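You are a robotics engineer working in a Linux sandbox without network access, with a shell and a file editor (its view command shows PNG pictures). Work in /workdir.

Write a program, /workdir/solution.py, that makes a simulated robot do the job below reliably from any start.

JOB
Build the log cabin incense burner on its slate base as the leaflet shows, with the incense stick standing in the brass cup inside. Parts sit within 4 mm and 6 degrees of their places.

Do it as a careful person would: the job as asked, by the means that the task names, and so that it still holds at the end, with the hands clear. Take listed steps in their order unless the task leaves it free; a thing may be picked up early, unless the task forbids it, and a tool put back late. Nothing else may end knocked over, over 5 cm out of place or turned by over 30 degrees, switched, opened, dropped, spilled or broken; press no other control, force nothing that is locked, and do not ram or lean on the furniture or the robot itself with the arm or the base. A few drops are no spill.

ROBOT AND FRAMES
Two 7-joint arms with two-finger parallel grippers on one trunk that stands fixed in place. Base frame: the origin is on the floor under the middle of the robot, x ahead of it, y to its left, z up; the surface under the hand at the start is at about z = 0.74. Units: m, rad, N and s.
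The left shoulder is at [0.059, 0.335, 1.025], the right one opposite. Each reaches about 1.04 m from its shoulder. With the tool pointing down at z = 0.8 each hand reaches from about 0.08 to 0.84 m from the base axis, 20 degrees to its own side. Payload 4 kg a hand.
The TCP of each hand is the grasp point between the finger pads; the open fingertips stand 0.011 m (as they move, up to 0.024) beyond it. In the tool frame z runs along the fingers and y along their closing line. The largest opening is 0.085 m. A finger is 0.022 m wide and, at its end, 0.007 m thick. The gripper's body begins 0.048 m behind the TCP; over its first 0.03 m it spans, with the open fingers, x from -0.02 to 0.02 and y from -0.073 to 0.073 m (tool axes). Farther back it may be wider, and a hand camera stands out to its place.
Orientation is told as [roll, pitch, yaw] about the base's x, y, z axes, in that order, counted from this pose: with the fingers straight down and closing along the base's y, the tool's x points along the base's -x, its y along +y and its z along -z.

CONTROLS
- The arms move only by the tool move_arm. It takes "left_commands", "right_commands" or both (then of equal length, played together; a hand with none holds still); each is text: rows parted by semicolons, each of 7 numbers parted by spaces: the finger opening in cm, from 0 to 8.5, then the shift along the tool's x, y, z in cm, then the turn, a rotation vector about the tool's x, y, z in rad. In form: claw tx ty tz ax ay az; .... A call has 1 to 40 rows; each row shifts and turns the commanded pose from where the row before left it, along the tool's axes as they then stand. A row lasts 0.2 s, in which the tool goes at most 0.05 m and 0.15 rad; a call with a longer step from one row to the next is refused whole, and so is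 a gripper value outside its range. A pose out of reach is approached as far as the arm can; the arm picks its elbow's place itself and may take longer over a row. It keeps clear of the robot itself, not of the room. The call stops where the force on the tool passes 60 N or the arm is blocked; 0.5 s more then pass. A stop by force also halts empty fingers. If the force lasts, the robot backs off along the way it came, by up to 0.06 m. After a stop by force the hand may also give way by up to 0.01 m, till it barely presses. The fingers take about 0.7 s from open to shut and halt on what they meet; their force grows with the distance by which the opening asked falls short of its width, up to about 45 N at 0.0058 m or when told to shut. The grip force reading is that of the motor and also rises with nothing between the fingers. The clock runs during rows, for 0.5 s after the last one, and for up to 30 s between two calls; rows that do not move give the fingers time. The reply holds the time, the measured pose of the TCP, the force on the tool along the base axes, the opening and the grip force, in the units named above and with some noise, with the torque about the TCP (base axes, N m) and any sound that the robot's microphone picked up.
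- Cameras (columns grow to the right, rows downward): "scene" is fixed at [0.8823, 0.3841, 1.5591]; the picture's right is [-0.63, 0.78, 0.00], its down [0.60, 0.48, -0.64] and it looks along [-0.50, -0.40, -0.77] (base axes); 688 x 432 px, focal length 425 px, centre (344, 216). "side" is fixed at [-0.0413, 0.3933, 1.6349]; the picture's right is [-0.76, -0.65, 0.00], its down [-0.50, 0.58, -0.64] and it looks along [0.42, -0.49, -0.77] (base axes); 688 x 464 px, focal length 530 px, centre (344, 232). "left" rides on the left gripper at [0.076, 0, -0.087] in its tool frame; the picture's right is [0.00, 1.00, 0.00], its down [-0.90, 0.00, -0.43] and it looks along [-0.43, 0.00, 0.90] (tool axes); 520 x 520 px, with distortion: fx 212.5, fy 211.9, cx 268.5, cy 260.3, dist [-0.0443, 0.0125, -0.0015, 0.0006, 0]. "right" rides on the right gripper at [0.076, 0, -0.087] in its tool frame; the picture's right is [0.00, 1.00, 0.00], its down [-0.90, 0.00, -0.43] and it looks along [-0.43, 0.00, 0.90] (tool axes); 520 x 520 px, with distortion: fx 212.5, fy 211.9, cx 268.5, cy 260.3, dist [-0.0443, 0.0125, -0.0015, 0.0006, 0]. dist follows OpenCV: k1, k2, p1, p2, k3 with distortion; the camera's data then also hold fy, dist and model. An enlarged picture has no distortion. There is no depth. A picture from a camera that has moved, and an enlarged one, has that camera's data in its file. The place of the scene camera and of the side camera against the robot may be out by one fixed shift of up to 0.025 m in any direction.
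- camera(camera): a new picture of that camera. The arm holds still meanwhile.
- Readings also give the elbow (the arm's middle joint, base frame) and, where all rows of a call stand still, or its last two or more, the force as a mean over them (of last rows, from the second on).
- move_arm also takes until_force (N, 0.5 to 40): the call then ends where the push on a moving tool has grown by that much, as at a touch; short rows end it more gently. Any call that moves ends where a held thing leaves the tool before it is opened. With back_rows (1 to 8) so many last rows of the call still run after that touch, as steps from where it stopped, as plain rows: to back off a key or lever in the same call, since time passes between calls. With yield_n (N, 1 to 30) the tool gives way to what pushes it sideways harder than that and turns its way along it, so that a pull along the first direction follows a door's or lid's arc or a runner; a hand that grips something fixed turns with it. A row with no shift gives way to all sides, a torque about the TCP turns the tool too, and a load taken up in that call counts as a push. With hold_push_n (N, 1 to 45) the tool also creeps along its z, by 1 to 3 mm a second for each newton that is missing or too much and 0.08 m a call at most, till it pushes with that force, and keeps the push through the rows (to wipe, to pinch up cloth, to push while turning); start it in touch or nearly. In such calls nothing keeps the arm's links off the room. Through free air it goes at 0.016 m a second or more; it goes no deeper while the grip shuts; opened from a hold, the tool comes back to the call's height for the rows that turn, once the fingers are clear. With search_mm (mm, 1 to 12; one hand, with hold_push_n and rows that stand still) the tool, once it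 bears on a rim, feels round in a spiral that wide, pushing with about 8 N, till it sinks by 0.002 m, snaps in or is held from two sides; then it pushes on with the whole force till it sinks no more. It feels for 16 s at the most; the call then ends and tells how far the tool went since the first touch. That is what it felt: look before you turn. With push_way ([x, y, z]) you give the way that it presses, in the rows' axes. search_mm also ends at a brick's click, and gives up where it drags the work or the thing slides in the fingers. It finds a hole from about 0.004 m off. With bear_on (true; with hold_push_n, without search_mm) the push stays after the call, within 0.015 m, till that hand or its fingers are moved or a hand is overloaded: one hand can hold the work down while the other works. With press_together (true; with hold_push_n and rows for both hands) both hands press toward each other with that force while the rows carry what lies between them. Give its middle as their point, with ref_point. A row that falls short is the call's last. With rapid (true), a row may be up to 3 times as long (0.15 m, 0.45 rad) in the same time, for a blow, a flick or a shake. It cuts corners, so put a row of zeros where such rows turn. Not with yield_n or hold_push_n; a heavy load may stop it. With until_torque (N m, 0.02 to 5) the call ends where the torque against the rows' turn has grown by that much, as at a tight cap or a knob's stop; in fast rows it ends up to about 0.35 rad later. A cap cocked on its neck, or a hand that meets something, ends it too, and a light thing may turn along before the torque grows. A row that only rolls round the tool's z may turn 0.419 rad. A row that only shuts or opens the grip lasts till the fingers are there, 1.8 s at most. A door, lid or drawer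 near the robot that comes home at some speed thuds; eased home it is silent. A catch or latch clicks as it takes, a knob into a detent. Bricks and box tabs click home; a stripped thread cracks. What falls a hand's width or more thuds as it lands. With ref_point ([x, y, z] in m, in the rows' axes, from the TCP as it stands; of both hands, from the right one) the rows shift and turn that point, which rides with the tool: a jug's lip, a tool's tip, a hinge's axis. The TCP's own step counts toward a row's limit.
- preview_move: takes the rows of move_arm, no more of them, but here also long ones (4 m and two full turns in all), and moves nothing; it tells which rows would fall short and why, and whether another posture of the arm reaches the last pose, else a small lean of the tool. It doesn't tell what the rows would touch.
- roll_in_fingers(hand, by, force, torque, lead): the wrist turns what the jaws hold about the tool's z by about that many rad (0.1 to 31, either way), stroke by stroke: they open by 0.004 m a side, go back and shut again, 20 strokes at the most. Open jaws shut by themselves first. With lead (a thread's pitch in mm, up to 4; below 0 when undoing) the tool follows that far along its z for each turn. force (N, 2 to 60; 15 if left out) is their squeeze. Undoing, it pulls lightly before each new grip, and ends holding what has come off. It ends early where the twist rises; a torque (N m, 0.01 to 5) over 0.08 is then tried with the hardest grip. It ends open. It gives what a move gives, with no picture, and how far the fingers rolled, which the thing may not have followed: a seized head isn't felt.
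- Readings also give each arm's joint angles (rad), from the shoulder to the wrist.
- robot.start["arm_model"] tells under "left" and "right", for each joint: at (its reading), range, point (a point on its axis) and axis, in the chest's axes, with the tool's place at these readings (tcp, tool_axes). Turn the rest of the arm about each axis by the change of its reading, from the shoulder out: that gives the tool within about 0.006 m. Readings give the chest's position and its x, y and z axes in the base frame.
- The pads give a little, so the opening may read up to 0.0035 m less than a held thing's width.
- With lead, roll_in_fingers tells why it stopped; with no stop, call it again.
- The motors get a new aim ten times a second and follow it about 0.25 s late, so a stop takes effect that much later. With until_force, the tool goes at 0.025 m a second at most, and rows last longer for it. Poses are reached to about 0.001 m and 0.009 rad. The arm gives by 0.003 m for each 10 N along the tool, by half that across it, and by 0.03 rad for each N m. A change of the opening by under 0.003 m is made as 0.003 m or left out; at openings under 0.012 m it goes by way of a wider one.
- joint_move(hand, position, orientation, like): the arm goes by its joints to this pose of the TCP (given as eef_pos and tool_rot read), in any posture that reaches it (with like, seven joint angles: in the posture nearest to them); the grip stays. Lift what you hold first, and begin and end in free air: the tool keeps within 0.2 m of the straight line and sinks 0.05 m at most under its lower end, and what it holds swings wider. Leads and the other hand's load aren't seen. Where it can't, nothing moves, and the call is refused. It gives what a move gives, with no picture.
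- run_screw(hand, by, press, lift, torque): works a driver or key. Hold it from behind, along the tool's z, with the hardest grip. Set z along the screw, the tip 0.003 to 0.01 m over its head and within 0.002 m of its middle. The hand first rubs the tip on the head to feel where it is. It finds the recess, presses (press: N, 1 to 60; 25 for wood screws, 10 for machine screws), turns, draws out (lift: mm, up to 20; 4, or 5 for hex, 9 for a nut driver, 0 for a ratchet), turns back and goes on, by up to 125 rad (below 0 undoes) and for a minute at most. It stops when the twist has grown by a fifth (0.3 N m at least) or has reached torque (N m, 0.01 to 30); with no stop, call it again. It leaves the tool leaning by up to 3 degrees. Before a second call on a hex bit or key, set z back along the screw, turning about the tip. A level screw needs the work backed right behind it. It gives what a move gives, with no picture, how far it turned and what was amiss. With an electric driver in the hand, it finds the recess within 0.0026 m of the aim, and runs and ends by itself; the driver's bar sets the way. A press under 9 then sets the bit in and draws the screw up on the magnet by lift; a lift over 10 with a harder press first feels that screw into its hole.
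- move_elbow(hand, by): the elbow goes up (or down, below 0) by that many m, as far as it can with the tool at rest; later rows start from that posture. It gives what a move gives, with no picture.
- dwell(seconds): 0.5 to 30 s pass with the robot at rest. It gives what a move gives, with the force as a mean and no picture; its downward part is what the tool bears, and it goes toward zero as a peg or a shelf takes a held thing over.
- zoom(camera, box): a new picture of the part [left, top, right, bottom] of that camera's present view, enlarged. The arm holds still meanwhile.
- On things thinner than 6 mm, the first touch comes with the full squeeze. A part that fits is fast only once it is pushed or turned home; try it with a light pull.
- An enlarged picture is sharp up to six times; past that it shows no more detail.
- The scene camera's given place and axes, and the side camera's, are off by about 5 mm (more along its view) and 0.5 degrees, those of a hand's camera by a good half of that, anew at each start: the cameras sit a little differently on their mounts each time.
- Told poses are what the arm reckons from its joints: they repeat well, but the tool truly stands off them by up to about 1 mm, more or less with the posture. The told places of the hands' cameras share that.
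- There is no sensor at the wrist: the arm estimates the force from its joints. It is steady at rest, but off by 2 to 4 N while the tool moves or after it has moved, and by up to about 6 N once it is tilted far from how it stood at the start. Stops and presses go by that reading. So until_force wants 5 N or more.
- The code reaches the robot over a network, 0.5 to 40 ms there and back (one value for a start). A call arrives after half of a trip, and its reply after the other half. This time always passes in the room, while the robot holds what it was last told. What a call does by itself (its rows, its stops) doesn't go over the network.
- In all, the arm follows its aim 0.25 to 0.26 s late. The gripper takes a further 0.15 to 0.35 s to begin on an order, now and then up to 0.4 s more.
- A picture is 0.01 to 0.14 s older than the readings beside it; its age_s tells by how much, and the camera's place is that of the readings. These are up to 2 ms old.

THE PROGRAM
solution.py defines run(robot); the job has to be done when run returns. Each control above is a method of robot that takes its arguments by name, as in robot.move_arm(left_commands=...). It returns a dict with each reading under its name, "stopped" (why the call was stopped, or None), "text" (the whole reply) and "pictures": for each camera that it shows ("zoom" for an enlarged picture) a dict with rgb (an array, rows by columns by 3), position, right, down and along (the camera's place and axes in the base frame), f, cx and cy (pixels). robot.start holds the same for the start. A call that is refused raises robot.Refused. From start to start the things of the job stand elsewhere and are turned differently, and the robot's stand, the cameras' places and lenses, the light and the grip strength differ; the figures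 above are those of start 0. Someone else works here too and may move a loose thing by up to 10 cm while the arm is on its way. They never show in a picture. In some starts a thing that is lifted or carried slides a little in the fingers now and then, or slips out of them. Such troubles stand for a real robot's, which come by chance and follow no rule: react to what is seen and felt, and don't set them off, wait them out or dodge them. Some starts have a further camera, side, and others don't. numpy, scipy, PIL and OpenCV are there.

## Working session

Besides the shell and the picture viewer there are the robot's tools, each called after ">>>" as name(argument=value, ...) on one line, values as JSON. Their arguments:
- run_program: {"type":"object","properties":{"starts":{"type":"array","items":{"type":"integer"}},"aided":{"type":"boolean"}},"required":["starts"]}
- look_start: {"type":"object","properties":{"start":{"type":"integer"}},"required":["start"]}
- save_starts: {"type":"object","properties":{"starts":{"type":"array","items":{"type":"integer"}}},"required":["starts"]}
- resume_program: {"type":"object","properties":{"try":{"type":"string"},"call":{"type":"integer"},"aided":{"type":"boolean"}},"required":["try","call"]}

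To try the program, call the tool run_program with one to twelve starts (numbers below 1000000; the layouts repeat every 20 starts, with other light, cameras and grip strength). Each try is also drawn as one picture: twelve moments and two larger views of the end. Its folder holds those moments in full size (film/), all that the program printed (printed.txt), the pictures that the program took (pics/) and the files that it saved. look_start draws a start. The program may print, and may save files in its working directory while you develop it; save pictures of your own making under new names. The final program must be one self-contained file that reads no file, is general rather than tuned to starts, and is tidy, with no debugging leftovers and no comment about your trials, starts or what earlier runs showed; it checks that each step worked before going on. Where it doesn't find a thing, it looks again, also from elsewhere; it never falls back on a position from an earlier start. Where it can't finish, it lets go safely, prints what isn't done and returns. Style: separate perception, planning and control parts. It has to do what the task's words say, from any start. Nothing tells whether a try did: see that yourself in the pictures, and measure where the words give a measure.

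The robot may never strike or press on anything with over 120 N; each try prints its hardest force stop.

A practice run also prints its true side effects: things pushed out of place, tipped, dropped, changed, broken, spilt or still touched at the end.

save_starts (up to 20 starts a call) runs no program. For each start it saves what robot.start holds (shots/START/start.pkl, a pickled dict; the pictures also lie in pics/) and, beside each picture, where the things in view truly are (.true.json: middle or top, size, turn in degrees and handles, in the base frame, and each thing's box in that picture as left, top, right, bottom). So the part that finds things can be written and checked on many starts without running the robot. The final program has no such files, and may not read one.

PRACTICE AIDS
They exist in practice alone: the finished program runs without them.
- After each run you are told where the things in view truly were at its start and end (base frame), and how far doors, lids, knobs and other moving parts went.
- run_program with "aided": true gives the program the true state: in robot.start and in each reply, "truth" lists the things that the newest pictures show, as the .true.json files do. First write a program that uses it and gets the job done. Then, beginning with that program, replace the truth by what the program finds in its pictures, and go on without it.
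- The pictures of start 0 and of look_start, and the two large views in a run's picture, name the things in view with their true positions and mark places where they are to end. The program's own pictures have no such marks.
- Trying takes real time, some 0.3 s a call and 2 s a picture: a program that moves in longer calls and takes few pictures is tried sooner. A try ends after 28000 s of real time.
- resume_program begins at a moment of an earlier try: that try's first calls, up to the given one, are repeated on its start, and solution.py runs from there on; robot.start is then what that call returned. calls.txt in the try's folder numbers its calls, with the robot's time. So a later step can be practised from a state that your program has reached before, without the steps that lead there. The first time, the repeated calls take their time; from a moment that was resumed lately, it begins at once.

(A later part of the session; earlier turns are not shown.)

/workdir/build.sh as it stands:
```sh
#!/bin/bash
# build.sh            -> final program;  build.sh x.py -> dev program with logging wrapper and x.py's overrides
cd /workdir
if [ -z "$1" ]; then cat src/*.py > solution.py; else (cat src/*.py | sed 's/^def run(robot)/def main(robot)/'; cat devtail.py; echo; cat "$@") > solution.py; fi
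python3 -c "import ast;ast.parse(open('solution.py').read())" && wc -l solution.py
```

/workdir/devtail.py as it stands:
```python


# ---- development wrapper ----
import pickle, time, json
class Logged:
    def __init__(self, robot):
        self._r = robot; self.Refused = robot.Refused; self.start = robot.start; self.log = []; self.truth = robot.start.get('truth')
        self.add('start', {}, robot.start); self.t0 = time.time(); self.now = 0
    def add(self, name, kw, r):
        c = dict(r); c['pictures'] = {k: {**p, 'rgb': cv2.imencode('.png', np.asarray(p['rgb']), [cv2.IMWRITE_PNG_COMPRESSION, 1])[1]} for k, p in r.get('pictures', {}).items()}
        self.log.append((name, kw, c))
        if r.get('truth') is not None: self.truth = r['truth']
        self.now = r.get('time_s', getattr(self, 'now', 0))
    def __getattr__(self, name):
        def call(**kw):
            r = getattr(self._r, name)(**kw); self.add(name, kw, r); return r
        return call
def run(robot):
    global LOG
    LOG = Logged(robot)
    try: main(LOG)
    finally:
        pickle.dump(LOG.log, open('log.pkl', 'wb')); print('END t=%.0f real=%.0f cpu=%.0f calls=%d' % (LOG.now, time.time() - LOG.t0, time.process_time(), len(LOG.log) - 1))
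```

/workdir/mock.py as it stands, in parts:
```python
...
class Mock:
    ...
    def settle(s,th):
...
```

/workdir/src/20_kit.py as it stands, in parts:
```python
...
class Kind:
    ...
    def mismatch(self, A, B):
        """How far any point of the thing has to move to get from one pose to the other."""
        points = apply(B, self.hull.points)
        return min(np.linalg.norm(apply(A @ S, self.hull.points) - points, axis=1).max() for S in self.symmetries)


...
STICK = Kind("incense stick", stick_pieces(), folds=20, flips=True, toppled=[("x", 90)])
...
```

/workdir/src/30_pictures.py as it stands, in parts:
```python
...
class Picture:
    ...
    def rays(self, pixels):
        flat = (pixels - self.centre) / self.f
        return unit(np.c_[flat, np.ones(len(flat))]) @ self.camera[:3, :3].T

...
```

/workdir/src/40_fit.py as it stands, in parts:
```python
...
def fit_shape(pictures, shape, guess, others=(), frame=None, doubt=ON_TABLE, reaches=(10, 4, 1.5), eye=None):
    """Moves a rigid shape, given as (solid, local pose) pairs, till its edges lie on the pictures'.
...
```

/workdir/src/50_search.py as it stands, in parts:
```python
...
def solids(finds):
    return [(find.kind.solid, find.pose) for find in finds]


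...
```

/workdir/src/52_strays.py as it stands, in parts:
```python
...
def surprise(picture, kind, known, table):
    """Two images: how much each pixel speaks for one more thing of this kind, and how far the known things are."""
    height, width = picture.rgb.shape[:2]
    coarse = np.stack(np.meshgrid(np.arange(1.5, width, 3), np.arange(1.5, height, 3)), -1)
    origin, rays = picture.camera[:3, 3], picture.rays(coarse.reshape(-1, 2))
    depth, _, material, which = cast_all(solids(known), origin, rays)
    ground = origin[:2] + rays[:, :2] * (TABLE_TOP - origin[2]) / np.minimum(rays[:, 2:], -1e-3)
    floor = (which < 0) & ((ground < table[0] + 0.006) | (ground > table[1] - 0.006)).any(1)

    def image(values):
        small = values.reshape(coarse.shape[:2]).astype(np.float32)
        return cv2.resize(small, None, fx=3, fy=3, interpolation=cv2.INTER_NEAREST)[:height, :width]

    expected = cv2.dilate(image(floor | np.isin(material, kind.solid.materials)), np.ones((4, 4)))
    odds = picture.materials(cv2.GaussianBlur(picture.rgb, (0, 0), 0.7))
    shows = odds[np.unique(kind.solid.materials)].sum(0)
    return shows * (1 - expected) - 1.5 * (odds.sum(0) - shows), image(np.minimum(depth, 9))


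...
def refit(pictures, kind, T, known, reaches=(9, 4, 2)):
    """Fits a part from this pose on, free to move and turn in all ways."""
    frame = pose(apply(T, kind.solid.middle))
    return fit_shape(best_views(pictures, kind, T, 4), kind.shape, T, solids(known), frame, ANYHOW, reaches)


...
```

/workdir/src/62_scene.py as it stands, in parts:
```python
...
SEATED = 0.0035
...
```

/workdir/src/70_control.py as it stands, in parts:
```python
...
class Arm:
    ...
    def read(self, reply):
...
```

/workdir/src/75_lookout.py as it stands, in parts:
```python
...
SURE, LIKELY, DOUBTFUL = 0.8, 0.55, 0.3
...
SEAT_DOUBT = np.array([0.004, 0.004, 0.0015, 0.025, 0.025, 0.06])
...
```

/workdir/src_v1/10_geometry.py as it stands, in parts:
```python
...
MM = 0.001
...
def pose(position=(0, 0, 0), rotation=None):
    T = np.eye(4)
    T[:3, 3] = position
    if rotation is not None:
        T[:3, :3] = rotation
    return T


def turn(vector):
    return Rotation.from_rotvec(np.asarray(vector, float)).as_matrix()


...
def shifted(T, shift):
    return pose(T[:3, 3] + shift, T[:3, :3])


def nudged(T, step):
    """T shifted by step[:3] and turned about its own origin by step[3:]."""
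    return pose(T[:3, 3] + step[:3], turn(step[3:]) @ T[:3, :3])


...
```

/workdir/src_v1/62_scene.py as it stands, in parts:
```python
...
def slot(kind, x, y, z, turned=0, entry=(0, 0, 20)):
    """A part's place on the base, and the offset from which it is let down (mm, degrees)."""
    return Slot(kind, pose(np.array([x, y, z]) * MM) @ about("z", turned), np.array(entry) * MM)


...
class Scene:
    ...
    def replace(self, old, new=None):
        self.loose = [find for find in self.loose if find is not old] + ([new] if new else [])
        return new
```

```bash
    best, cost = cheapest(pose_costs(arm, poses), lambda k, _: crowding(poses[k], load.width + RELEASE_ROOM, cloud))
    return Seat(*options[best or 0], cost)


def lies(load, rests):
    """The poses (with their rest's number) in which the load can be set down, the hand staying off the table."""
    options = [(number, load.kind.rests[number] @ S) for number in rests for S in load.kind.symmetries]
    poses = pose(TABLE_TOP * UP) @ np.array([lie for _, lie in options]) @ inverse(load.held)
    hand = hand_solid(round((load.width + RELEASE_ROOM) / MM))
    good = (poses[:, 2, 2] < STEEP_ENOUGH) & (lowest(hand, poses) > 2 * MM)
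    return [(*options[k], 4 * (1 + poses[k, 2, 2])) for k in sorted(np.flatnonzero(good), key=lambda k: poses[k, 2, 2])]


def plan_landing(scene, arm, load):
    """A find that tells where on the free table to set the load down, upright if that can be; or None."""
    kind, cloud = load.kind, scene.cloud()
    inner = scene.table + [[0.05], [-0.05]]
    spots = itertools.product(np.arange(inner[0, 0], 0.72, 0.03), np.arange(-0.45, 0.46, 0.03), range(0, 360, 30))
    spots = np.array([pose((x, y, TABLE_TOP)) @ about("z", heading) for x, y, heading in spots])
    for number, lie, _ in lies(load, [0])[:1] + lies(load, range(1, len(kind.rests)))[:2]:
        places = spots @ lie
        poses = places @ inverse(load.held)
        corners = places[:, :2, :3] @ kind.hull.points.T + places[:, :2, 3:]
        on_table = (corners.min(2) > inner[0]).all(1) & (corners.max(2) < inner[1]).all(1)
        costs = (pose_costs(arm, poses) + 4 * np.linalg.norm(poses[:, :2, 3] - arm.tool[:2, 3], axis=1)
                 + 6 * np.linalg.norm(poses[:, :2, 3] - [0.45, 0], axis=1))
        if number and kind not in LOGS:
            costs += 2 * np.abs(poses[:, :2, 1] @ arm.tool[:2, 1])

        def surcharge(k, budget):
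            gap = room(kind.hull, places[k], cloud, 0.05)
            cost = 60 * (0.05 - gap) if gap > 0.02 else np.inf
            return cost + crowding(poses[k], load.width + 2 * RELEASE_ROOM, cloud) if cost < budget else np.inf

        best, _ = cheapest(np.where(on_table, costs, np.inf), surcharge)
        if best is not None:
            return Find(kind, places[best], 1.0, number)
    return None


ROLL_OPENING = 0.036
QUARTER_ROLL = 0.0215


def plan_roll(scene, arms, log):
    """An arm, and its tool's poses before and after, to roll a log a quarter turn under the fingertips; or None."""
    middle, cloud = apply(log.pose, log.kind.solid.middle), scene.cloud([log])
    across = np.cross(UP, log.pose[:3, 0])
    height = 0.013 - 0.002 + fingertip(ROLL_OPENING)
    options, costs = [], []
    for arm, way, facing in itertools.product(arms, (across, -across), (across, -across)):
        start = pose(middle + height * UP - 0.004 * way, tool_rotation(np.arctan2(facing[1], facing[0])))
        end, rolled = shifted(start, 0.035 * way), shifted(log.pose, QUARTER_ROLL * way)
        ends = apply(rolled, log.kind.hull.points)[:, :2] + 0.025 * way[:2]
        gap = room(log.kind.hull, shifted(rolled, 0.003 * way), cloud)
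        if gap > 0.002 and ((ends > scene.table[0]) & (ends < scene.table[1])).all():
            options.append((arm, start, end))
            costs.append(pose_costs(arm, np.array([start, end])).max() + 0.6 * arm.parked + 200 * (0.03 - gap)
                         + max(crowding(T, ROLL_OPENING, cloud) for T in (start, end)))
    return options[np.argmin(costs)] if np.isfinite(costs).any() else None
E
cat > src/68_paths.py <<'E'


# ---------------------------------------------------------------------------
# Planning: paths
# ---------------------------------------------------------------------------

CARRY_HEIGHT = 0.112


def view_pose(arm, spot, height, twist, lean=0.0):
    """A tool pose that puts the camera at this height over a spot, as near as the arm can."""
    bearing = np.arctan2(*(np.asarray(spot)[:2] - arm.reach.shoulder[:2])[::-1])
    R = tool_rotation(bearing - twist, lean * np.array([np.sin(bearing), -np.cos(bearing), 0]))
    camera = np.r_[spot[0], spot[1], TABLE_TOP + height]
    return arm.reach.pulled_in(pose(camera - R @ arm.eye.mount[:3, 3], R))


def lifted(reach, T, height, bodies):
    """The pose raised till hand and load are this high over the table, and kept within reach."""
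    low = min(lowest(solid, T @ local) for solid, local in bodies)
    return reach.pulled_in(shifted(T, max(height - low, 0) * UP))


def route(arm, goal, cloud):
    """A path up from where the tool is, over all that stands on the table, to a pose above the goal; or None."""
    bodies = [(hand_solid(round(max(arm.opening, arm.gap) / MM)), np.eye(4))]
    if arm.load:
        bodies.append((arm.load.kind.solid, arm.load.held))
    sweep = arm.reach.sweep(arm.tool, arm.twist, goal)
    best, widest = None, 0.0
    for height in CARRY_HEIGHT + np.array([0, 0.025, 0.05, 0.08, 0.12, 0.17]):
        path = [lifted(arm.reach, T, height, bodies) for T in sweep]
        gap = min(room(solid, T @ local, cloud) for T in path for solid, local in bodies)
        if gap > widest + 0.003:
            best, widest = path, gap
        if gap > 0.018:
            break
    if best and best[0][2, 3] - arm.tool[2, 3] > 0.035:
        best.insert(0, arm.reach.pulled_in(shifted(arm.tool, 0.03 * UP)))
    return best
E
python3 - <<'E'
def sub(f,a,b):
    s=open(f).read(); assert s.count(a)==1,(f,a,s.count(a)); open(f,'w').write(s.replace(a,b))
f='/workdir/src/70_control.py'
sub(f,'''# Control: one arm with its gripper and camera''','''# Control: the arms with their grippers and cameras''')
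sub(f,'''    """A step did not go as planned."""

''','''    """A step did not go as planned; things round `spot` may not be as believed."""

    def __init__(self, what, spot):
        super().__init__(what)
        self.spot = np.array(spot[:2])


class Stuck(Exception):
    """The job cannot be finished."""

''')
sub(f,'''        self.opening = WIDE_OPEN
''','''        self.opening = WIDE_OPEN
        self.load = None
        self.parked = True
        self.setbacks = []
''')
sub(f,'''        self.read(self.robot.move_arm(**{f"{self.side}_commands": self.text(rows)}, **options))
''','''        try:
            self.read(self.robot.move_arm(**{f"{self.side}_commands": self.text(rows)}, **options))
        except self.robot.Refused as refusal:
            raise Trouble(f"a move was refused: {refusal}", self.tool[:3, 3]) from refusal
        if self.load and self.gap < self.load.width - 0.0042:
            kind, self.load = self.load.kind, None
            raise Trouble(f"the {kind.name} slipped out of the fingers", self.tool[:3, 3])
''')
sub(f,'''    def set_fingers(self, opening):
        self.opening = opening
        self.send([np.zeros(6)])
''','''    def go(self, path, **options):
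        """Follows the poses, or raises Trouble."""
        if not self.move(path, **options):
            self.setbacks.append(path[-1])
            raise Trouble(f"the {self.side} hand did not get to where it was sent", self.tool[:3, 3])

    def set_fingers(self, opening):
        self.opening = opening
        self.send([np.zeros(6)])

    def grasp(self, load):
        self.set_fingers(load.width - 0.006)
        if abs(self.gap - load.width) > 0.004:
            self.set_fingers(min(max(self.gap, load.width) + RELEASE_ROOM, WIDE_OPEN))
            raise Trouble(f"the fingers did not take the {load.kind.name}", self.tool[:3, 3])
        self.load = load

    def release(self):
        load, self.load = self.load, None
        self.set_fingers(load.width + RELEASE_ROOM)

    def back_off(self, settle=0):
        self.move([self.reach.pulled_in(backed(self.tool, rise)) for rise in (0.015, 0.04, 0.07)], settle=settle)
''')
open(f,'a').write('''

class Crew:
    """Both arms: one works while the other waits at its side of the table."""

    def __init__(self, robot, scene):
        self.scene = scene
        self.arms = [Arm(robot, "right"), Arm(robot, "left")]
        self.arms[1].parked = False

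    def travel(self, arm, goal, settle=2):
        path = route(arm, goal, self.scene.cloud())
        if path is None:
            arm.setbacks.append(goal)
            raise Trouble(f"the {arm.side} hand has no clear way", goal[:3, 3])
        arm.go(path, settle=settle)

    def park(self, arm):
        self.travel(arm, view_pose(arm, (0.42, 0.63 * arm.sign), 0.4, np.clip(arm.twist, -1.2, 1.2)), settle=0)
        arm.parked = True

    def use(self, arm):
        for other in self.arms:
            if other is not arm and not other.parked:
                self.park(other)
        arm.parked = False
        return arm

    def arm_for(self, spot):
        return self.use(min(self.arms, key=lambda arm: -arm.sign * spot[1] + 0.12 * arm.parked))
''')
E
cat > src/75_lookout.py <<'E'


# ---------------------------------------------------------------------------
# Looking: keeps the scene up to date with the hands' cameras
# ---------------------------------------------------------------------------

SURVEY_HEIGHT, REVIEW_HEIGHT, CLOSE_HEIGHT = 0.43, 0.31, 0.24
REVIEW_REACH = 0.26
SURE, LIKELY, DOUBTFUL = 0.8, 0.55, 0.3
CABIN_DOUBT = np.array([0.01, 0.01, 0.0008, 0.002, 0.002, 0.1])
ASKEW = np.array([0.003, 0.003, 0.0012, 0.03, 0.03, 0.06])
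SEAT_DOUBT = np.array([0.004, 0.004, 0.0015, 0.025, 0.025, 0.06])
LOOSE_IN_HAND = np.array([0.008, 0.0006, 0.008, 0.02, 0.2, 0.02])
FAST_IN_HAND = np.array([0.001, 0.0004, 0.0007, 0.006, 0.012, 0.01])
SLIDES = [(x, 0, z, 0, a, 0) for x, z, a in ((0.014, 0, 0), (-0.014, 0, 0), (0, 0.01, 0), (0, 0, 0.2), (0, 0, -0.2))]


def fit_with_retries(picture, kind, guess, others, frame, doubt, reaches, steps):
    """Fits a part; unless that is convincing, also from guesses moved by these steps in `frame`."""
    best = fit_shape([picture], kind.shape, guess, others, frame, doubt, reaches)
    for step in steps if best.score < 0.87 else ():
        moved = frame @ nudged(np.eye(4), np.array(step, float)) @ inverse(frame) @ guess
        fit = fit_shape([picture], kind.shape, moved, others, frame, doubt, reaches)
        if fit.score > best.score + 0.08:
            best = fit
    return best


class Lookout:
    def __init__(self, crew, scene):
        self.crew, self.scene = crew, scene

    def view(self, arm, spot, height, twist=0.0, lean=0.0, points=None):
        arm.opening = WIDE_OPEN
        self.crew.travel(arm, view_pose(arm, spot, height, twist, lean))
        return arm.look(points, 0.02)

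    def calibrate(self, arm):
        """Finds the base, and from several views of it the error of the camera's mount."""
        twist = np.sign(arm.twist)
        for x, y in ((0.45, 0.08), (0.55, -0.02), (0.45, 0.25), (0.45, 0.08)):
            first = self.view(arm, (x, y * arm.sign), SURVEY_HEIGHT, 1.8 * twist)
            arm.eye.white, arm.eye.error = table_colour(first), np.zeros(6)
            for base in search([first], Volume([first], WORK_AREA), [BASE]):
                self.scene.base = base.pose
                corners = apply(base.pose, BASE.hull.points)
                close = [self.view(arm, base.pose[:2, 3], CLOSE_HEIGHT, share * twist, lean, corners)
                         for share, lean in ((1.9, 0.0), (-1.5, 0.0), (0.0, 0.3))]
                fit = fit_shape([first, *close], BASE.shape, base.pose, eye=arm.eye, reaches=(14, 7, 3, 1.5, 1.2))
                if fit.score > SURE:
                    self.scene.base = fit.pose
                    return first
        raise Stuck("the slate base was not found")

    def survey(self):
        """Finds the table's edges and all that stands on it."""
        scene, pictures = self.scene, []
        for arm in self.crew.arms:
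            self.crew.use(arm)
            pictures.append(self.calibrate(arm))
            pictures += [self.view(arm, (x, y * arm.sign), SURVEY_HEIGHT, lean=lean)
                         for x, y, lean in ((0.68, 0.1, 0.25), (0.68, 0.4, 0.2), (0.44, 0.42, 0.0))]
        volume = Volume(pictures, WORK_AREA)
        scene.table = volume.table_outline()
        volume.keep_to(scene.table)
        scene.loose = search(pictures, volume, (LEAFLET, *PARTS), scene.finds())

    def look_over(self, spot=None):
        """Looks closely round a spot, and then all over the table as long as a part is missing."""
        spots = [np.array(p) for p in itertools.product((0.38, 0.62), (0, 0.26, -0.26, 0.5, -0.5))]
        if spot is not None:
            self.review(spot)
            spots.sort(key=lambda other: np.linalg.norm(other - spot))
        for other in spots:
            if self.scene.missing():
                self.review(other)

    def review(self, spot):
        """Makes sure of everything near a spot, from four sides."""
        scene, arm = self.scene, self.crew.arm_for(spot)
        out = unit(spot - arm.reach.shoulder[:2])
        pictures = []
        for ahead, aside in ((-0.04, 0.0), (0.05, 0.12), (0.14, 0.0), (0.05, -0.12)):
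            place = spot + ahead * out + aside * out[::-1] * [-1, 1]
            if route(arm, view_pose(arm, place, REVIEW_HEIGHT, 0.0), scene.cloud()):
                pictures.append(self.view(arm, place, REVIEW_HEIGHT))
        if not pictures:
            return
        area = np.array([spot - REVIEW_REACH, spot + REVIEW_REACH])

        def near(T):
            return np.linalg.norm(T[:2, 3] - spot) < REVIEW_REACH - 0.04

        if near(scene.base):
            self.find_cabin(pictures, area)
        self.find_missing(pictures, area)
        for find in [find for find in scene.loose if find.kind in PARTS and near(find.pose)]:
            scene.remove(find)
            self.find_again(pictures, area, find)
        for slot in scene.exposed() if near(scene.base) else ():
            scene.built.remove(slot)
            self.find_again(pictures, area, Find(slot.kind, scene.base @ slot.place))
        self.find_missing(pictures, area)

    def find_cabin(self, pictures, area):
        scene = self.scene

        def fitted(guess):
            return fit_shape(best_views(pictures, BASE, guess, 4), scene.cabin(), guess, reaches=(10, 4, 2))

        fit = fitted(scene.base)
        if fit.score < LIKELY:
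            fit = max([fit, *map(fitted, Volume(pictures, area).matches(BASE, 8))], key=lambda fit: fit.score)
        if fit.score > DOUBTFUL:
            scene.base = fit.pose

    def find_missing(self, pictures, area):
        for kind in self.scene.missing():
            find = search_stray(pictures, kind, self.scene.finds(), self.scene.table, area)
            if find and find.score > LIKELY:
                self.scene.add(find)

    def find_again(self, pictures, area, old):
        """Notes a part anew: where it was, or where it is seen better."""
        scene = self.scene
        fit = refit(pictures, old.kind, old.pose, scene.finds(), (5, 2.5, 1.5))
        if fit.seen < 10:
            return scene.add(old)
        best = settled(old.kind, fit.pose, fit.score)
        if fit.score < SURE + 0.05:
            stray = search_stray(pictures, old.kind, scene.finds(), scene.table, area)
            if stray and stray.score > max(LIKELY, fit.score + 0.05):
                best = stray
        return scene.add(best) if best.score > DOUBTFUL else None

    def sight(self, arm, part):
        """A loose part as the arm's camera sees it now."""
        scene, kind = self.scene, part.kind
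        picture = arm.look(apply(part.pose, kind.hull.points), 0.02)
        frame = pose(apply(part.pose, kind.solid.middle))
        steps = [np.r_[shift * part.pose[:3, 0], 0, 0, 0] for shift in (0.015, -0.015)] if kind in LOGS else ()
        fit = fit_with_retries(picture, kind, part.pose, solids(scene.finds([part])), frame,
                               ASKEW if part.rest is None else ON_TABLE, (7, 3, 1.2), steps)
        if fit.score < min(0.6, 0.75 * part.score):
            raise Trouble(f"the {kind.name} is not where it was", frame[:3, 3])
        scene.remove(part)
        scene.loose.append(part._replace(pose=fit.pose))
        return scene.loose[-1]

    def sight_load(self, arm):
        """Sees where the part sits in the hand; tells whether it was made out."""
        kind, others = arm.load.kind, solids(self.scene.finds())
        picture = arm.look(apply(arm.tool @ arm.load.held, kind.hull.points), 0.015)
        arm.tool = tool = picture.tool
        believed = tool @ arm.load.held
        fit = fit_with_retries(picture, kind, believed, others, tool, LOOSE_IN_HAND, (8, 3, 1.2), SLIDES)
        fast = fit_shape([picture], kind.shape, believed, others, tool, FAST_IN_HAND, (2.5, 1.2))
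        if fit.score < fast.score + 0.03 and (kind is STICK or kind.mismatch(fit.pose, fast.pose) < 0.002):
            fit = fast
        if fit.score > 0.5:
            arm.load = arm.load._replace(held=inverse(tool) @ fit.pose)
        return fit.score > 0.5

    def sight_cabin(self, arm, others=()):
        """Sees where the cabin stands, as far as it shows; gives the picture."""
        scene = self.scene
        picture = arm.look(apply(scene.base, BASE.hull.points), 0.03)
        load = [(arm.load.kind.solid, arm.tool @ arm.load.held)] if arm.load else []
        fit = fit_shape([picture], scene.cabin(), scene.base, [*solids(scene.loose), *load, *others],
                        doubt=CABIN_DOUBT, reaches=(6, 2.5, 1.2))
        if fit.seen > 40 and fit.score < 0.45:
            raise Trouble("the cabin is not where it was", scene.base[:3, 3])
        if fit.score > LIKELY and fit.doubt[:2].max() < 0.5 * MM:
            scene.base = fit.pose
        return picture

    def sits(self, picture, slot):
        """Whether a built part shows in its slot; one that is hidden passes."""
        T = self.scene.base @ slot.place
        others = [find for find in self.scene.finds() if find.kind is not slot.kind or distance(find.pose, T) > MM]
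        fit = fit_shape([picture], slot.kind.shape, T, solids(others), doubt=SEAT_DOUBT, reaches=(6, 2.5, 1.2))
        return fit.seen < 10 or fit.score > 0.5 and slot.kind.mismatch(fit.pose, T) < SEATED
E
cat > src/80_job.py <<'E'


# ---------------------------------------------------------------------------
# The job
# ---------------------------------------------------------------------------

TOUCH = 8.0
MOST_SETBACKS = 24


class Builder:
    def __init__(self, robot):
        self.scene = Scene()
        self.crew = Crew(robot, self.scene)
        self.lookout = Lookout(self.crew, self.scene)

    def pick(self, plan):
        arm, part, grip = self.crew.use(plan.arm), plan.part, plan.grip
        arm.opening = plan.opening
        self.crew.travel(arm, backed(part.pose @ grip.take, 0.06))
        part = self.lookout.sight(arm, part)
        top = apply(part.pose, part.kind.hull.points)[:, 2].max() - TABLE_TOP
        rise = top + 0.008 - lowest(hand_solid(round(plan.opening / MM)), part.pose @ grip.take)
        arm.go([backed(part.pose @ grip.take, rise)], settle=2)
        part = self.lookout.sight(arm, part)
        take = part.pose @ grip.take
        arm.go([backed(take, rise - 0.004), take], until_force=TOUCH)
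        arm.grasp(grip.load)
        self.scene.remove(part)
        if not self.lookout.sight_load(arm):
            arm.release()
            arm.setbacks.append(take)
            raise Trouble(f"the {part.kind.name} does not sit in the fingers as it should", take[:3, 3])
        return arm

    def aim(self, arm, slots):
        """Looks at the load and the cabin, and plans how to bring them together."""
        if not self.lookout.sight_load(arm):
            arm.send([np.zeros(6)])
            raise Trouble(f"the {arm.load.kind.name} has shifted in the fingers", arm.tool[:3, 3])
        self.lookout.sight_cabin(arm)
        return self.seat_for(arm, slots)

    def seat_for(self, arm, slots):
        seat = plan_seat(self.scene, arm, arm.load, slots, self.scene.cloud())
        if np.isinf(seat.cost):
            raise Trouble(f"the {arm.load.kind.name} cannot be put in as it is held", arm.tool[:3, 3])
        return seat

    def put_in(self, arm, slots):
        """Brings the load to one of the slots, lets it down and checks that it sits."""
        scene, kind = self.scene, arm.load.kind

        def tool_at(offset):
            return scene.base @ shifted(seat.place, offset) @ inverse(arm.load.held)

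        seat = self.seat_for(arm, slots)
        slot = seat.slot
        self.crew.travel(arm, tool_at(slot.entry + 0.02 * UP))
        seat = self.aim(arm, [slot])
        arm.go([tool_at(slot.entry + 0.01 * UP), tool_at(slot.entry)], settle=2)
        for push in (TOUCH, TOUCH, 1.6 * TOUCH):
            seat = self.aim(arm, [slot])
            home = tool_at(-0.0005 * UP)
            arm.move([tool_at((slot.entry[2] - 0.003) * UP), home], until_force=push, settle=1)
            if distance(arm.tool, home) < 0.0035:
                break
            arm.go([backed(arm.tool, 0.004), tool_at(slot.entry)], settle=2)
        else:
            arm.setbacks.append(home)
            raise Trouble(f"the {kind.name} does not go into its place", home[:3, 3])
        arm.release()
        arm.back_off(settle=2)
        picture = self.lookout.sight_cabin(arm, [(kind.solid, scene.base @ slot.place)])
        scene.built.append(slot)
        if not self.lookout.sits(picture, slot):
            raise Trouble(f"the {kind.name} may not sit right", home[:3, 3])

    def put_down(self, arm):
        """Sets the load down on a free place of the table; gives that spot."""
        kind = arm.load.kind
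        landing = plan_landing(self.scene, arm, arm.load)
        if landing is None:
            raise Stuck(f"there is no place to put the {kind.name} down")
        self.crew.travel(arm, landing.pose @ inverse(arm.load.held))
        sure = self.lookout.sight_load(arm)
        down = landing.pose @ inverse(arm.load.held)
        arm.go([shifted(down, (0.015 if sure else 0.05) * UP)])
        arm.move([shifted(down, -0.002 * UP)], until_force=6.0)
        arm.release()
        self.scene.add(landing)
        arm.back_off()
        return landing.pose[:2, 3]

    def roll(self, log, arm, start, end):
        """Rolls a log a quarter turn under the fingertips; gives the spot."""
        self.crew.use(arm)
        arm.opening = ROLL_OPENING
        self.crew.travel(arm, backed(start, 0.06))
        seen = self.lookout.sight(arm, log)
        moved = seen.pose @ inverse(log.pose)
        arm.go([backed(moved @ start, 0.012)])
        arm.move([moved @ start, moved @ end], until_force=25.0)
        arm.back_off()
        self.scene.remove(seen)
        return log.pose[:2, 3]

    def fetch(self, parts, slots):
        """Moves one of the parts straight into one of the slots; tells whether there was a way."""
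        scene, cloud = self.scene, self.scene.cloud(parts)
        plan = plan_pick(scene, self.crew.arms, parts, upright_grips(slots[0].kind),
                         lambda arm, load: plan_seat(scene, arm, load, slots, cloud).cost)
        if plan is None:
            return False
        if plan.part.kind is ROOF:
            self.look_before_roofing(plan, slots[0])
        self.put_in(self.pick(plan), slots)
        return True

    def look_before_roofing(self, plan, slot):
        """The roof will hide the cabin, so it is measured and checked beforehand, from the same pose."""
        scene, arm = self.scene, self.crew.use(plan.arm)
        seat = plan_seat(scene, arm, plan.grip.load, [slot], scene.cloud([plan.part]))
        arm.opening = WIDE_OPEN
        self.crew.travel(arm, scene.base @ shifted(seat.place, 0.03 * UP) @ inverse(plan.grip.load.held))
        picture = self.lookout.sight_cabin(arm)
        if not self.checked and not all(self.lookout.sits(picture, slot) for slot in scene.exposed()):
            self.checked = True
            raise Trouble("a part may not sit right", scene.base[:3, 3])

    def rearrange(self, parts):
        """Brings a part into a better position on the table; gives the spot where it then is."""
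        scene, arms = self.scene, self.crew.arms

        def relay(part, rests):
            return plan_pick(scene, arms, [part], any_grips(part.kind),
                             lambda arm, load: min((cost for _, _, cost in lies(load, rests)), default=np.inf))

        for part in parts:
            plan = relay(part, [0])
            if plan is None and part.kind in LOGS and part.rest is not None:
                rolling = plan_roll(scene, arms, part)
                if rolling:
                    return self.roll(part, *rolling)
            plan = plan or relay(part, range(1, len(part.kind.rests)))
            if plan:
                return self.put_down(self.pick(plan))
        raise Stuck(f"there is no way to take the {parts[0].kind.name}")

    def advance(self, slots):
        """Takes the next step towards filling the slots; gives a spot that needs a new look, if any."""
        kind = slots[0].kind
        parts = self.scene.in_the_way()[:1] or [find for find in self.scene.loose if find.kind is kind]
        if not parts:
            raise Stuck(f"the {kind.name} was not found")
        if parts[0].kind is kind and self.fetch(parts, slots):
            return None
        return self.rearrange(parts)

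    def build(self):
        self.checked = False
        self.lookout.survey()
        self.lookout.look_over()
        setbacks, spot = 0, None
        while setbacks < MOST_SETBACKS:
            try:
                for arm in self.crew.arms:
                    if arm.load:
                        self.lookout.look_over(self.put_down(arm))
                if spot is not None:
                    self.lookout.look_over(spot)
                slots = self.scene.open_slots()
                if not slots:
                    return
                spot = self.advance(slots)
            except Trouble as trouble:
                print(f"{trouble}; looking again")
                spot = trouble.spot
                for arm in self.crew.arms:
                    if not arm.parked and not arm.load:
                        arm.back_off()
            setbacks += spot is not None
        raise Stuck("too much has gone wrong")

    def finish(self):
        for arm in self.crew.arms:
            if not arm.parked:
                self.crew.park(arm)


def run(robot):
    builder = Builder(robot)
    try:
        builder.build()
    except Stuck as reason:
        print(f"stopped: {reason}")
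    builder.finish()
    left = [slot.kind.name for slot in SLOTS if slot not in builder.scene.built]
    print(f"not done: {', '.join(left)}" if left else "the cabin is built")
E
python3 - <<'E'
def sub(f,a,b):
    s=open(f).read(); assert s.count(a)==1,(f,a,s.count(a)); open(f,'w').write(s.replace(a,b))
sub('/workdir/src/30_pictures.py','''def table_colour(colours):
    """The table's colour from pixels that mostly show it, even where a channel is clipped."""
''','''def table_colour(picture):
    """The table's colour from a picture of its middle, even where a channel is clipped."""
    middle = itertools.product(np.linspace(0.42, 0.7, 50), np.linspace(-0.3, 0.3, 100), [TABLE_TOP])
    pixels = picture.project(np.array(list(middle)))[None]
    colours = picture.sample(pixels)[picture.holds(pixels) & (picture.sample(pixels, picture.clear_of_hand()) > 0.5)]
''')
E
cat > x_trace.py <<'E'
import traceback
TRACE = open('trace.txt', 'w')
def say(*a): TRACE.write('%6.1f #%d ' % (LOG.now, len(LOG.log) - 1) + ' '.join(str(x) for x in a) + '\n'); TRACE.flush()
def v(a, k=1000, n=1): return '[' + ' '.join('%.*f' % (n, x * k) for x in np.ravel(a)) + ']'
KN = {id(k.solid): k.name for k in (BASE, LEAFLET, *PARTS)}
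def fs(f): return 'none' if f is None else '%s %.2f %s r%s%s;' % (f.kind.name, f.score, v(apply(f.pose, f.kind.solid.middle), n=0), f.rest, '' if f.rest == 0 else ' up' + v(f.pose[2, :3], 1, 2))
QUIET = 0
def traced(owner, name, before=None, after=None, quiet=False):
    old = owner[name] if isinstance(owner, dict) else getattr(owner, name)
    def new(*a, **k):
        global QUIET
        if before: before(*a, **k)
        QUIET += quiet; t = time.process_time()
        try: r = old(*a, **k)
        finally: QUIET -= quiet
        if after: after(r, time.process_time() - t, *a, **k)
        return r
    if isinstance(owner, dict): owner[name] = new
    else: setattr(owner, name, new)
G = globals()
def _fit(f, dt, pictures, shape, guess, others=(), frame=None, doubt=None, reaches=None, eye=None):
    if QUIET: return
    F = (pose() if frame is None else frame)[:3, :3]; c = shape[0][0].middle
    say('   fit', sys._getframe(2).f_code.co_name[:12], KN.get(id(shape[0][0])), 's%.2f n%.0f' % (f.score, f.seen), 'd', v(F.T @ (apply(f.pose, c) - apply(guess, c))), v(F.T @ turn_vector(f.pose[:3, :3] @ guess[:3, :3].T), 57.3), *(['eye', v(eye.error)] if eye else []))
import sys
traced(G, 'fit_shape', after=_fit)
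traced(G, 'search', quiet=True, after=lambda r, dt, *a, **k: say('search %.0fs' % dt, *map(fs, r)))
traced(G, 'search_stray', quiet=True, after=lambda r, dt, p, kind, *a: say('stray %.0fs' % dt, kind.name, '->', fs(r)))
traced(G, 'plan_pick', after=lambda p, dt, sc, arms, parts, grips, on: say('PICK %.0fs' % dt, *((p.arm.side, fs(p.part), 'of %d' % len(grips), 'z', v((p.part.pose @ p.grip.take)[:3, 2], 1, 2), 'open %.0f cost %.1f' % (p.opening * 1000, p.cost)) if p else ['none', len(grips)])))
traced(G, 'plan_landing', after=lambda r, dt, *a: say('LANDING %.0fs' % dt, fs(r)))
traced(G, 'plan_roll', after=lambda r, dt, *a: say('ROLL', r and (r[0].side, v(r[2][:3, 3] - r[1][:3, 3]))))
def truths(spot): return ['%s %s y%s t%s' % (t['name'].split()[0] + t['name'].split()[-1], v(t['centre'], n=0), t.get('yaw'), t.get('tilt')) for t in LOG.truth or [] if np.hypot(*(np.array(t['centre'][:2]) - spot)) < 0.25 and (t.get('tilt') or t['name'] == WATCH)]
WATCH = None
traced(Lookout, 'review', before=lambda s, spot: say('REVIEW', v(spot, n=0)), after=lambda r, dt, s, spot: say('reviewed %.0fs' % dt, 'built', len(s.scene.built), 'missing', [k.name for k in s.scene.missing()], *[fs(f) for f in s.scene.loose if f.rest != 0], 'TRUE', *truths(spot)))
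def _move(ok, dt, self, path, *a, **k):
    if not ok or 'until_force' in k or distance(self.tool, path[-1]) > 0.004:
        say('  move', self.side, ok, (self.stopped or '')[:90], 'left', v(path[-1][:3, 3] - self.tool[:3, 3]), '%.1fdeg' % np.degrees(angle(self.tool, path[-1])), 'F', v(self.force, 1), 'gap %.1f sq %.0f' % (self.gap * 1000, self.squeeze))
traced(Arm, 'move', after=_move)
GRASPED = [0, 0]
def _grasp(r, dt, self, load): GRASPED[:] = LOG.now, GRASPED[1] + 1; say('  grasp #%d gap %.1f sq %.0f' % (GRASPED[1], self.gap * 1000, self.squeeze))
traced(Arm, 'grasp', after=_grasp)
def _trouble(self, what, spot):
    last = LOG.log[-1][2]
    say('TROUBLE', what, v(spot, n=0), '%.1fs after grasp' % (LOG.now - GRASPED[0]), [l[:70] for l in last.get('text', '').split('\n') if 'stop' in l or 'sound' in l or 'hear' in l])
traced(Trouble, '__init__', before=_trouble)
_main = main
def main(robot):
    try: _main(robot)
    except Exception: say(traceback.format_exc()); print(traceback.format_exc()[-400:])
E
./build.sh x_trace.py && (time python3 mock.py 0) 2>&1 | tail -25; grep -v "fit " mockrun/trace.txt | cut -c1-200 | head -30
```

```text
1890 solution.py
placed short log err 1.1 0.5
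placed long log err 2.3 1.9
placed long log err 1.5 0.5
placed short log err 1.1 0.5
placed short log err 1.5 0.7
placed long log err 2.0 1.4
placed long log err 1.2 0.5
placed doorway err 0.4 0.1
placed gable err 0.4 0.5
the gable may not sit right; looking again
g>", line 1508, in look_over
  File "<string>", line 1855, in new
  File "<string>", line 1538, in review
  File "<string>", line 1567, in find_again
  File "<string>", line 1855, in new
  File "<string>", line 854, in search_stray
  File "<string>", line 784, in __init__
  File "<string>", line 771, in surprise
ValueError: operands could not be broadcast together with shapes (520,520) (519,519) 

END t=235 real=121 cpu=158 calls=231

real	2m2.902s
user	2m16.479s
sys	0m21.700s
   6.8 #3 search 2s slate base 0.97 [527 -54 754] r0;
  30.8 #18 search 1s slate base 0.95 [531 -54 755] r0;
  49.6 #30 search 5s leaflet 0.99 [799 -40 872] r0; long log 0.98 [272 312 753] r0; long log 0.97 [463 227 753] r0; short log 0.96 [468 -514 752] r0; long log 0.96 [414 238 752] r0; short log 0.96 [37
  49.6 #30 PICK 0s left incense stick 0.90 [321 -1 755] r0; of 240 z [-0.00 -0.00 -1.00] open 28 cost 0.6
  55.1 #35   move left True  left [-0.0 0.0 -0.0] 0.0deg F [0.0 0.0 0.0] gap 28.0 sq 0
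  55.8 #36   grasp #1 gap 14.0 sq 40
  61.1 #44   move left True  left [-0.0 -0.0 -0.0] 0.0deg F [0.0 0.0 0.0] gap 14.0 sq 40
  63.3 #47 PICK 0s left short log 0.94 [320 -121 753] r0; of 168 z [-0.00 -0.00 -1.00] open 40 cost 0.6
  67.8 #52   move left True  left [-0.0 0.0 0.0] 0.0deg F [0.0 0.0 0.0] gap 40.0 sq 0
  68.5 #53   grasp #2 gap 25.6 sq 40
  73.6 #61   move left True  left [-0.0 0.0 0.0] 0.0deg F [0.0 0.0 0.0] gap 25.6 sq 40
  75.8 #64 PICK 0s right short log 0.96 [468 -514 752] r0; of 168 z [0.00 -0.00 -1.00] open 40 cost 1.2
  84.4 #70   move right True  left [0.0 -0.0 -0.0] 0.0deg F [0.0 0.0 0.0] gap 40.0 sq 0
  85.1 #71   grasp #3 gap 25.6 sq 40
  91.6 #79   move right True  left [0.0 0.0 -0.0] 0.0deg F [0.0 0.0 0.0] gap 25.6 sq 40
  93.8 #82 PICK 0s right long log 0.96 [414 238 752] r0; of 168 z [-0.00 -0.00 -1.00] open 40 cost 1.0
  99.5 #87   move right True  left [0.0 0.0 0.0] 0.0deg F [0.0 0.0 0.0] gap 40.0 sq 0
 100.2 #88   grasp #4 gap 25.6 sq 40
 105.7 #96   move right True  left [-0.0 -0.0 0.0] 0.0deg F [0.0 0.0 0.0] gap 25.6 sq 40
 107.9 #99 PICK 0s right long log 0.97 [463 227 753] r0; of 168 z [0.01 0.21 -0.98] open 40 cost 1.1
 112.6 #104   move right True  left [0.0 0.0 -0.0] 0.0deg F [0.0 0.0 0.0] gap 40.0 sq 0
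 113.3 #105   grasp #5 gap 25.6 sq 40
 119.0 #113   move right True  left [0.0 0.0 -0.0] 0.0deg F [0.0 0.0 0.0] gap 25.6 sq 40
 121.2 #116 PICK 0s right short log 0.96 [376 -320 752] r0; of 168 z [-0.00 -0.00 -1.00] open 40 cost 1.6
 126.1 #121   move right True  left [-0.0 -0.0 -0.0] 0.0deg F [0.0 0.0 0.0] gap 40.0 sq 0
 126.8 #122   grasp #6 gap 25.6 sq 40
 131.9 #130   move right True  left [-0.0 -0.0 0.0] 0.0deg F [0.0 0.0 0.0] gap 25.6 sq 40
 134.1 #133 PICK 0s left short log 0.90 [254 -284 753] r0; of 168 z [0.00 -0.00 -1.00] open 40 cost 1.6
 144.3 #139   move left True  left [-0.0 -0.0 0.0] 0.0deg F [0.0 0.0 0.0] gap 40.0 sq 0
 145.0 #140   grasp #7 gap 25.6 sq 40
```

```bash
cd /workdir && python3 - <<'E'
def sub(f,a,b):
    s=open(f).read(); assert s.count(a)==1,(f,a,s.count(a)); open(f,'w').write(s.replace(a,b))
sub('/workdir/src/52_strays.py','np.meshgrid(np.arange(1.5, width, 3), np.arange(1.5, height, 3))','np.meshgrid(np.arange(0, width, 3), np.arange(0, height, 3))')
sub('/workdir/src/52_strays.py','picture.rays(coarse.reshape(-1, 2))','picture.rays(coarse.reshape(-1, 2) + 1.5)')
E
grep -B22 "TROUBLE" mockrun/trace.txt | cut -c1-160; grep -A16 "grasp #4" mockrun/trace.txt | cut -c1-160
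```

```text
 200.0 #198    fit fit_with_ret doorway s0.97 n187 d [-0.4 0.0 -0.4] [-0.0 -2.0 0.1]
 200.0 #198    fit sight_load doorway s0.97 n188 d [-0.6 0.0 -0.0] [-0.0 -1.6 0.1]
 200.0 #199    fit sight_cabin slate base s0.96 n97 d [0.0 -0.1 -0.1] [-0.1 -0.0 -0.1]
 201.1 #200   move right True  left [-0.0 0.0 -0.0] 0.0deg F [0.0 0.0 0.0] gap 37.8 sq 40
 203.3 #203    fit sight_cabin slate base s0.96 n147 d [-0.1 -0.1 -0.0] [0.0 0.0 -0.0]
 203.3 #203    fit sits doorway s0.93 n65 d [-0.2 -0.0 0.4] [0.2 0.6 -0.2]
 203.3 #203 PICK 0s left gable 0.90 [614 241 771] r0; of 84 z [0.00 0.00 -1.00] open 40 cost 0.8
 210.7 #206    fit fit_with_ret gable s0.99 n233 d [-0.3 0.7 0.2] [-0.0 0.0 -0.0]
 211.8 #208    fit fit_with_ret gable s0.99 n224 d [-0.0 -0.1 0.1] [-0.0 0.0 0.0]
 212.7 #209   move left True  left [0.0 -0.0 -0.0] 0.0deg F [0.0 0.0 0.0] gap 40.0 sq 0
 213.4 #210   grasp #11 gap 26.0 sq 40
 213.4 #211    fit fit_with_ret gable s0.98 n158 d [0.4 -0.0 -0.2] [0.0 -0.3 0.0]
 213.4 #211    fit sight_load gable s0.98 n159 d [0.3 -0.0 -0.2] [0.0 -0.3 0.0]
 217.1 #213    fit fit_with_ret gable s0.95 n101 d [-0.0 0.1 0.1] [0.1 -0.0 -0.1]
 217.1 #213    fit sight_load gable s0.94 n103 d [-0.0 0.1 0.1] [0.0 -0.0 -0.1]
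 217.1 #214    fit sight_cabin slate base s0.97 n157 d [0.4 0.0 1.2] [0.0 -0.1 0.1]
 218.4 #216    fit fit_with_ret gable s0.94 n100 d [-0.0 0.0 0.0] [-0.0 -0.0 0.0]
 218.4 #216    fit sight_load gable s0.94 n99 d [0.0 0.0 0.0] [-0.0 -0.0 0.0]
 218.4 #217    fit sight_cabin slate base s0.97 n154 d [0.1 -0.1 0.2] [-0.0 -0.1 -0.0]
 219.5 #218   move left True  left [0.0 0.0 0.0] 0.0deg F [0.0 0.0 0.0] gap 26.0 sq 40
 221.7 #221    fit sight_cabin slate base s0.97 n190 d [-0.0 -0.0 0.1] [-0.0 0.1 -0.0]
 221.7 #221    fit sits gable s0.91 n98 d [3.3 -0.1 0.5] [0.0 2.4 0.0]
 221.7 #221 TROUBLE the gable may not sit right [538 -125 859] 8.3s after grasp []
 100.2 #88   grasp #4 gap 25.6 sq 40
 100.2 #89    fit fit_with_ret long log s0.98 n325 d [-0.1 0.0 -0.1] [-1.2 0.2 0.0]
 100.2 #89    fit sight_load long log s0.98 n320 d [-0.1 -0.0 -0.1] [-0.1 0.2 0.0]
 103.1 #91    fit fit_with_ret long log s0.98 n312 d [-0.0 -0.1 -0.1] [-1.0 0.2 -0.0]
 103.1 #91    fit sight_load long log s0.98 n310 d [-0.0 -0.1 -0.1] [-0.1 0.1 -0.0]
 103.1 #92    fit sight_cabin slate base s0.98 n369 d [-0.2 -0.1 -0.2] [0.1 0.0 -0.1]
 104.6 #94    fit fit_with_ret long log s0.94 n204 d [0.0 0.2 -1.3] [-1.3 -1.2 -0.1]
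 104.6 #94    fit sight_load long log s0.94 n208 d [0.0 0.0 -0.4] [-0.1 -0.5 -0.0]
 104.6 #95    fit sight_cabin slate base s0.99 n317 d [-0.0 -0.1 -0.2] [0.1 0.0 -0.1]
 105.7 #96   move right True  left [-0.0 -0.0 0.0] 0.0deg F [0.0 0.0 0.0] gap 25.6 sq 40
 107.9 #99    fit sight_cabin slate base s0.99 n427 d [-0.0 0.1 0.1] [-0.0 0.0 0.0]
 107.9 #99    fit sits long log s0.98 n288 d [0.1 -0.0 0.4] [0.2 -2.1 0.0]
 107.9 #99 PICK 0s right long log 0.97 [463 227 753] r0; of 168 z [0.01 0.21 -0.98] open 40 cost 1.1
 110.4 #101    fit fit_with_ret long log s0.98 n437 d [0.1 0.7 -0.2] [0.0 -0.0 -0.1]
 111.7 #103    fit fit_with_ret long log s0.98 n429 d [-0.1 -0.3 0.2] [-0.0 -0.0 0.1]
 112.6 #104   move right True  left [0.0 0.0 -0.0] 0.0deg F [0.0 0.0 0.0] gap 40.0 sq 0
 113.3 #105   grasp #5 gap 25.6 sq 40
```

```bash
cd /workdir && cat > sub.py <<'E'
def sub(f,a,b):
    f='/workdir/src/'+f if not f.startswith('/') else f
    s=open(f).read(); assert s.count(a)==1,(f,a,s.count(a)); open(f,'w').write(s.replace(a,b))
E
python3 - <<'E'
from sub import sub
sub('75_lookout.py','''        if fit.score < fast.score + 0.03 and (kind is STICK or kind.mismatch(fit.pose, fast.pose) < 0.002):
''','''        if fit.score < fast.score + 0.03:
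''')
sub('75_lookout.py','''        fit = fit_shape([picture], slot.kind.shape, T, solids(others), doubt=SEAT_DOUBT, reaches=(6, 2.5, 1.2))
        return fit.seen < 10 or fit.score > 0.5 and slot.kind.mismatch(fit.pose, T) < SEATED
''','''        seated = fit_shape([picture], slot.kind.shape, T, solids(others), doubt=SEAT_PLAY, reaches=(2.5, 1.2))
        free = refit([picture], slot.kind, T, others)
        astray = free.score > seated.score + 0.05 and slot.kind.mismatch(free.pose, T) > SEATED
        return seated.seen < 10 or seated.score > LIKELY and not astray
''')
sub('75_lookout.py','SEAT_DOUBT = np.array([0.004, 0.004, 0.0015, 0.025, 0.025, 0.06])','SEAT_PLAY = np.array([0.0008, 0.0008, 0.0003, 0.003, 0.003, 0.02])')
E
cat > mock_events.py <<'E'
def drop(n, rows, spin=(0,0,0), shift=(0,0,0), stay=False):
    """At grasp n, after so many rows, the part falls, turned by spin (in its own frame) and moved by shift."""
    def hook(s, side):
        h=s.held[side]
        if h and s.grasps==n and s.since==rows:
            th=h[0]; s.held[side]=None; s.a[side].gap-=0.006; c=th[0].solid.middle
            th[1]=shifted(th[1]@pose(c)@pose(rotation=turn(np.radians(spin)))@pose(-c),np.array(shift)*MM)
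            if not stay: s.settle(th)
            return True
    return hook
def slide(n, rows, step):
    def hook(s, side):
        h=s.held[side]
        if h and s.grasps==n and s.since==rows: h[1]=pose((0,0,.012))@nudged(np.eye(4),np.array(step,float))@pose((0,0,-.012))@h[1]
    return hook
def many(*hooks): return lambda s,side: any([h(s,side) for h in hooks])
E
./build.sh x_trace.py && (time python3 mock.py 0 "many(drop(1,9,(90,0,0),(20,0,0)),slide(4,12,(.006,0,.004,0,.12,0)),drop(5,6,(0,0,30),(0,-40,0)))") 2>&1 | tail -25; grep -v "fit \|move\|grasp #" mockrun/trace.txt | cut -c1-200 | head -50
```

```text
1892 solution.py
let go of incense stick [ 0.527 -0.046  0.867] up [-0.16  0.99 -0.  ]
the incense stick slipped out of the fingers; looking again
stopped: the incense stick was not found
not done: incense stick, short log, short log, long log, long log, short log, short log, long log, long log, doorway, gable, gable, roof, chimney
END t=155 real=83 cpu=108 calls=132

real	1m24.024s
user	1m38.989s
sys	0m9.560s
   6.8 #3 search 2s slate base 0.97 [527 -54 754] r0;
  30.8 #18 search 2s slate base 0.95 [531 -54 755] r0;
  49.6 #30 search 5s leaflet 0.99 [799 -40 872] r0; long log 0.98 [272 312 753] r0; long log 0.97 [463 227 753] r0; short log 0.96 [468 -514 752] r0; long log 0.96 [414 238 752] r0; short log 0.96 [37
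  49.6 #30 PICK 0s left incense stick 0.90 [321 -1 755] r0; of 240 z [-0.00 -0.00 -1.00] open 28 cost 0.6
  57.9 #38 TROUBLE the incense stick slipped out of the fingers [507 -46 889] 2.1s after grasp []
  59.0 #39 REVIEW [507 -46]
  66.4 #47 stray 2s incense stick -> none
  66.4 #47 stray 2s incense stick -> none
  66.4 #47 reviewed 8s built 0 missing ['incense stick'] TRUE
  66.4 #47 REVIEW [620 0]
  73.8 #55 stray 2s incense stick -> none
  73.8 #55 stray 2s incense stick -> none
  73.8 #55 reviewed 7s built 0 missing ['incense stick'] TRUE
  73.8 #55 REVIEW [380 0]
  81.4 #63 stray 2s incense stick -> none
  81.4 #63 stray 2s chimney -> chimney 0.75 [249 51 757] r0;
  81.4 #63 stray 4s doorway -> doorway 0.82 [359 109 768] r0;
  81.4 #63 stray 2s incense stick -> none
  81.4 #63 reviewed 14s built 0 missing ['incense stick'] TRUE
  81.4 #63 REVIEW [620 -260]
  93.1 #72 stray 2s incense stick -> none
  93.1 #72 stray 2s incense stick -> none
  93.1 #72 reviewed 7s built 0 missing ['incense stick'] TRUE
  93.1 #72 REVIEW [380 -260]
 100.9 #80 stray 2s incense stick -> none
 100.9 #80 stray 2s incense stick -> none
 100.9 #80 reviewed 7s built 0 missing ['incense stick'] TRUE
 100.9 #80 REVIEW [620 260]
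 110.8 #89 stray 2s incense stick -> none
 110.8 #89 stray 2s incense stick -> none
 110.8 #89 reviewed 7s built 0 missing ['incense stick'] TRUE
 110.8 #89 REVIEW [380 260]
 118.6 #97 stray 1s incense stick -> none
 118.6 #97 stray 1s incense stick -> none
 118.6 #97 reviewed 6s built 0 missing ['incense stick'] TRUE
 118.6 #97 REVIEW [620 -500]
 129.1 #106 stray 2s incense stick -> none
 129.1 #106 stray 2s incense stick -> none
 129.1 #106 reviewed 6s built 0 missing ['incense stick'] TRUE
 129.1 #106 REVIEW [380 -500]
 136.9 #114 stray 1s incense stick -> none
 136.9 #114 stray 2s incense stick -> none
 136.9 #114 reviewed 6s built 0 missing ['incense stick'] TRUE
 136.9 #114 REVIEW [620 500]
 146.0 #123 stray 1s incense stick -> none
 146.0 #123 stray 1s incense stick -> none
 146.0 #123 reviewed 5s built 0 missing ['incense stick'] TRUE
 146.0 #123 REVIEW [380 500]
 153.8 #131 stray 1s incense stick -> none
 153.8 #131 stray 1s incense stick -> none
```

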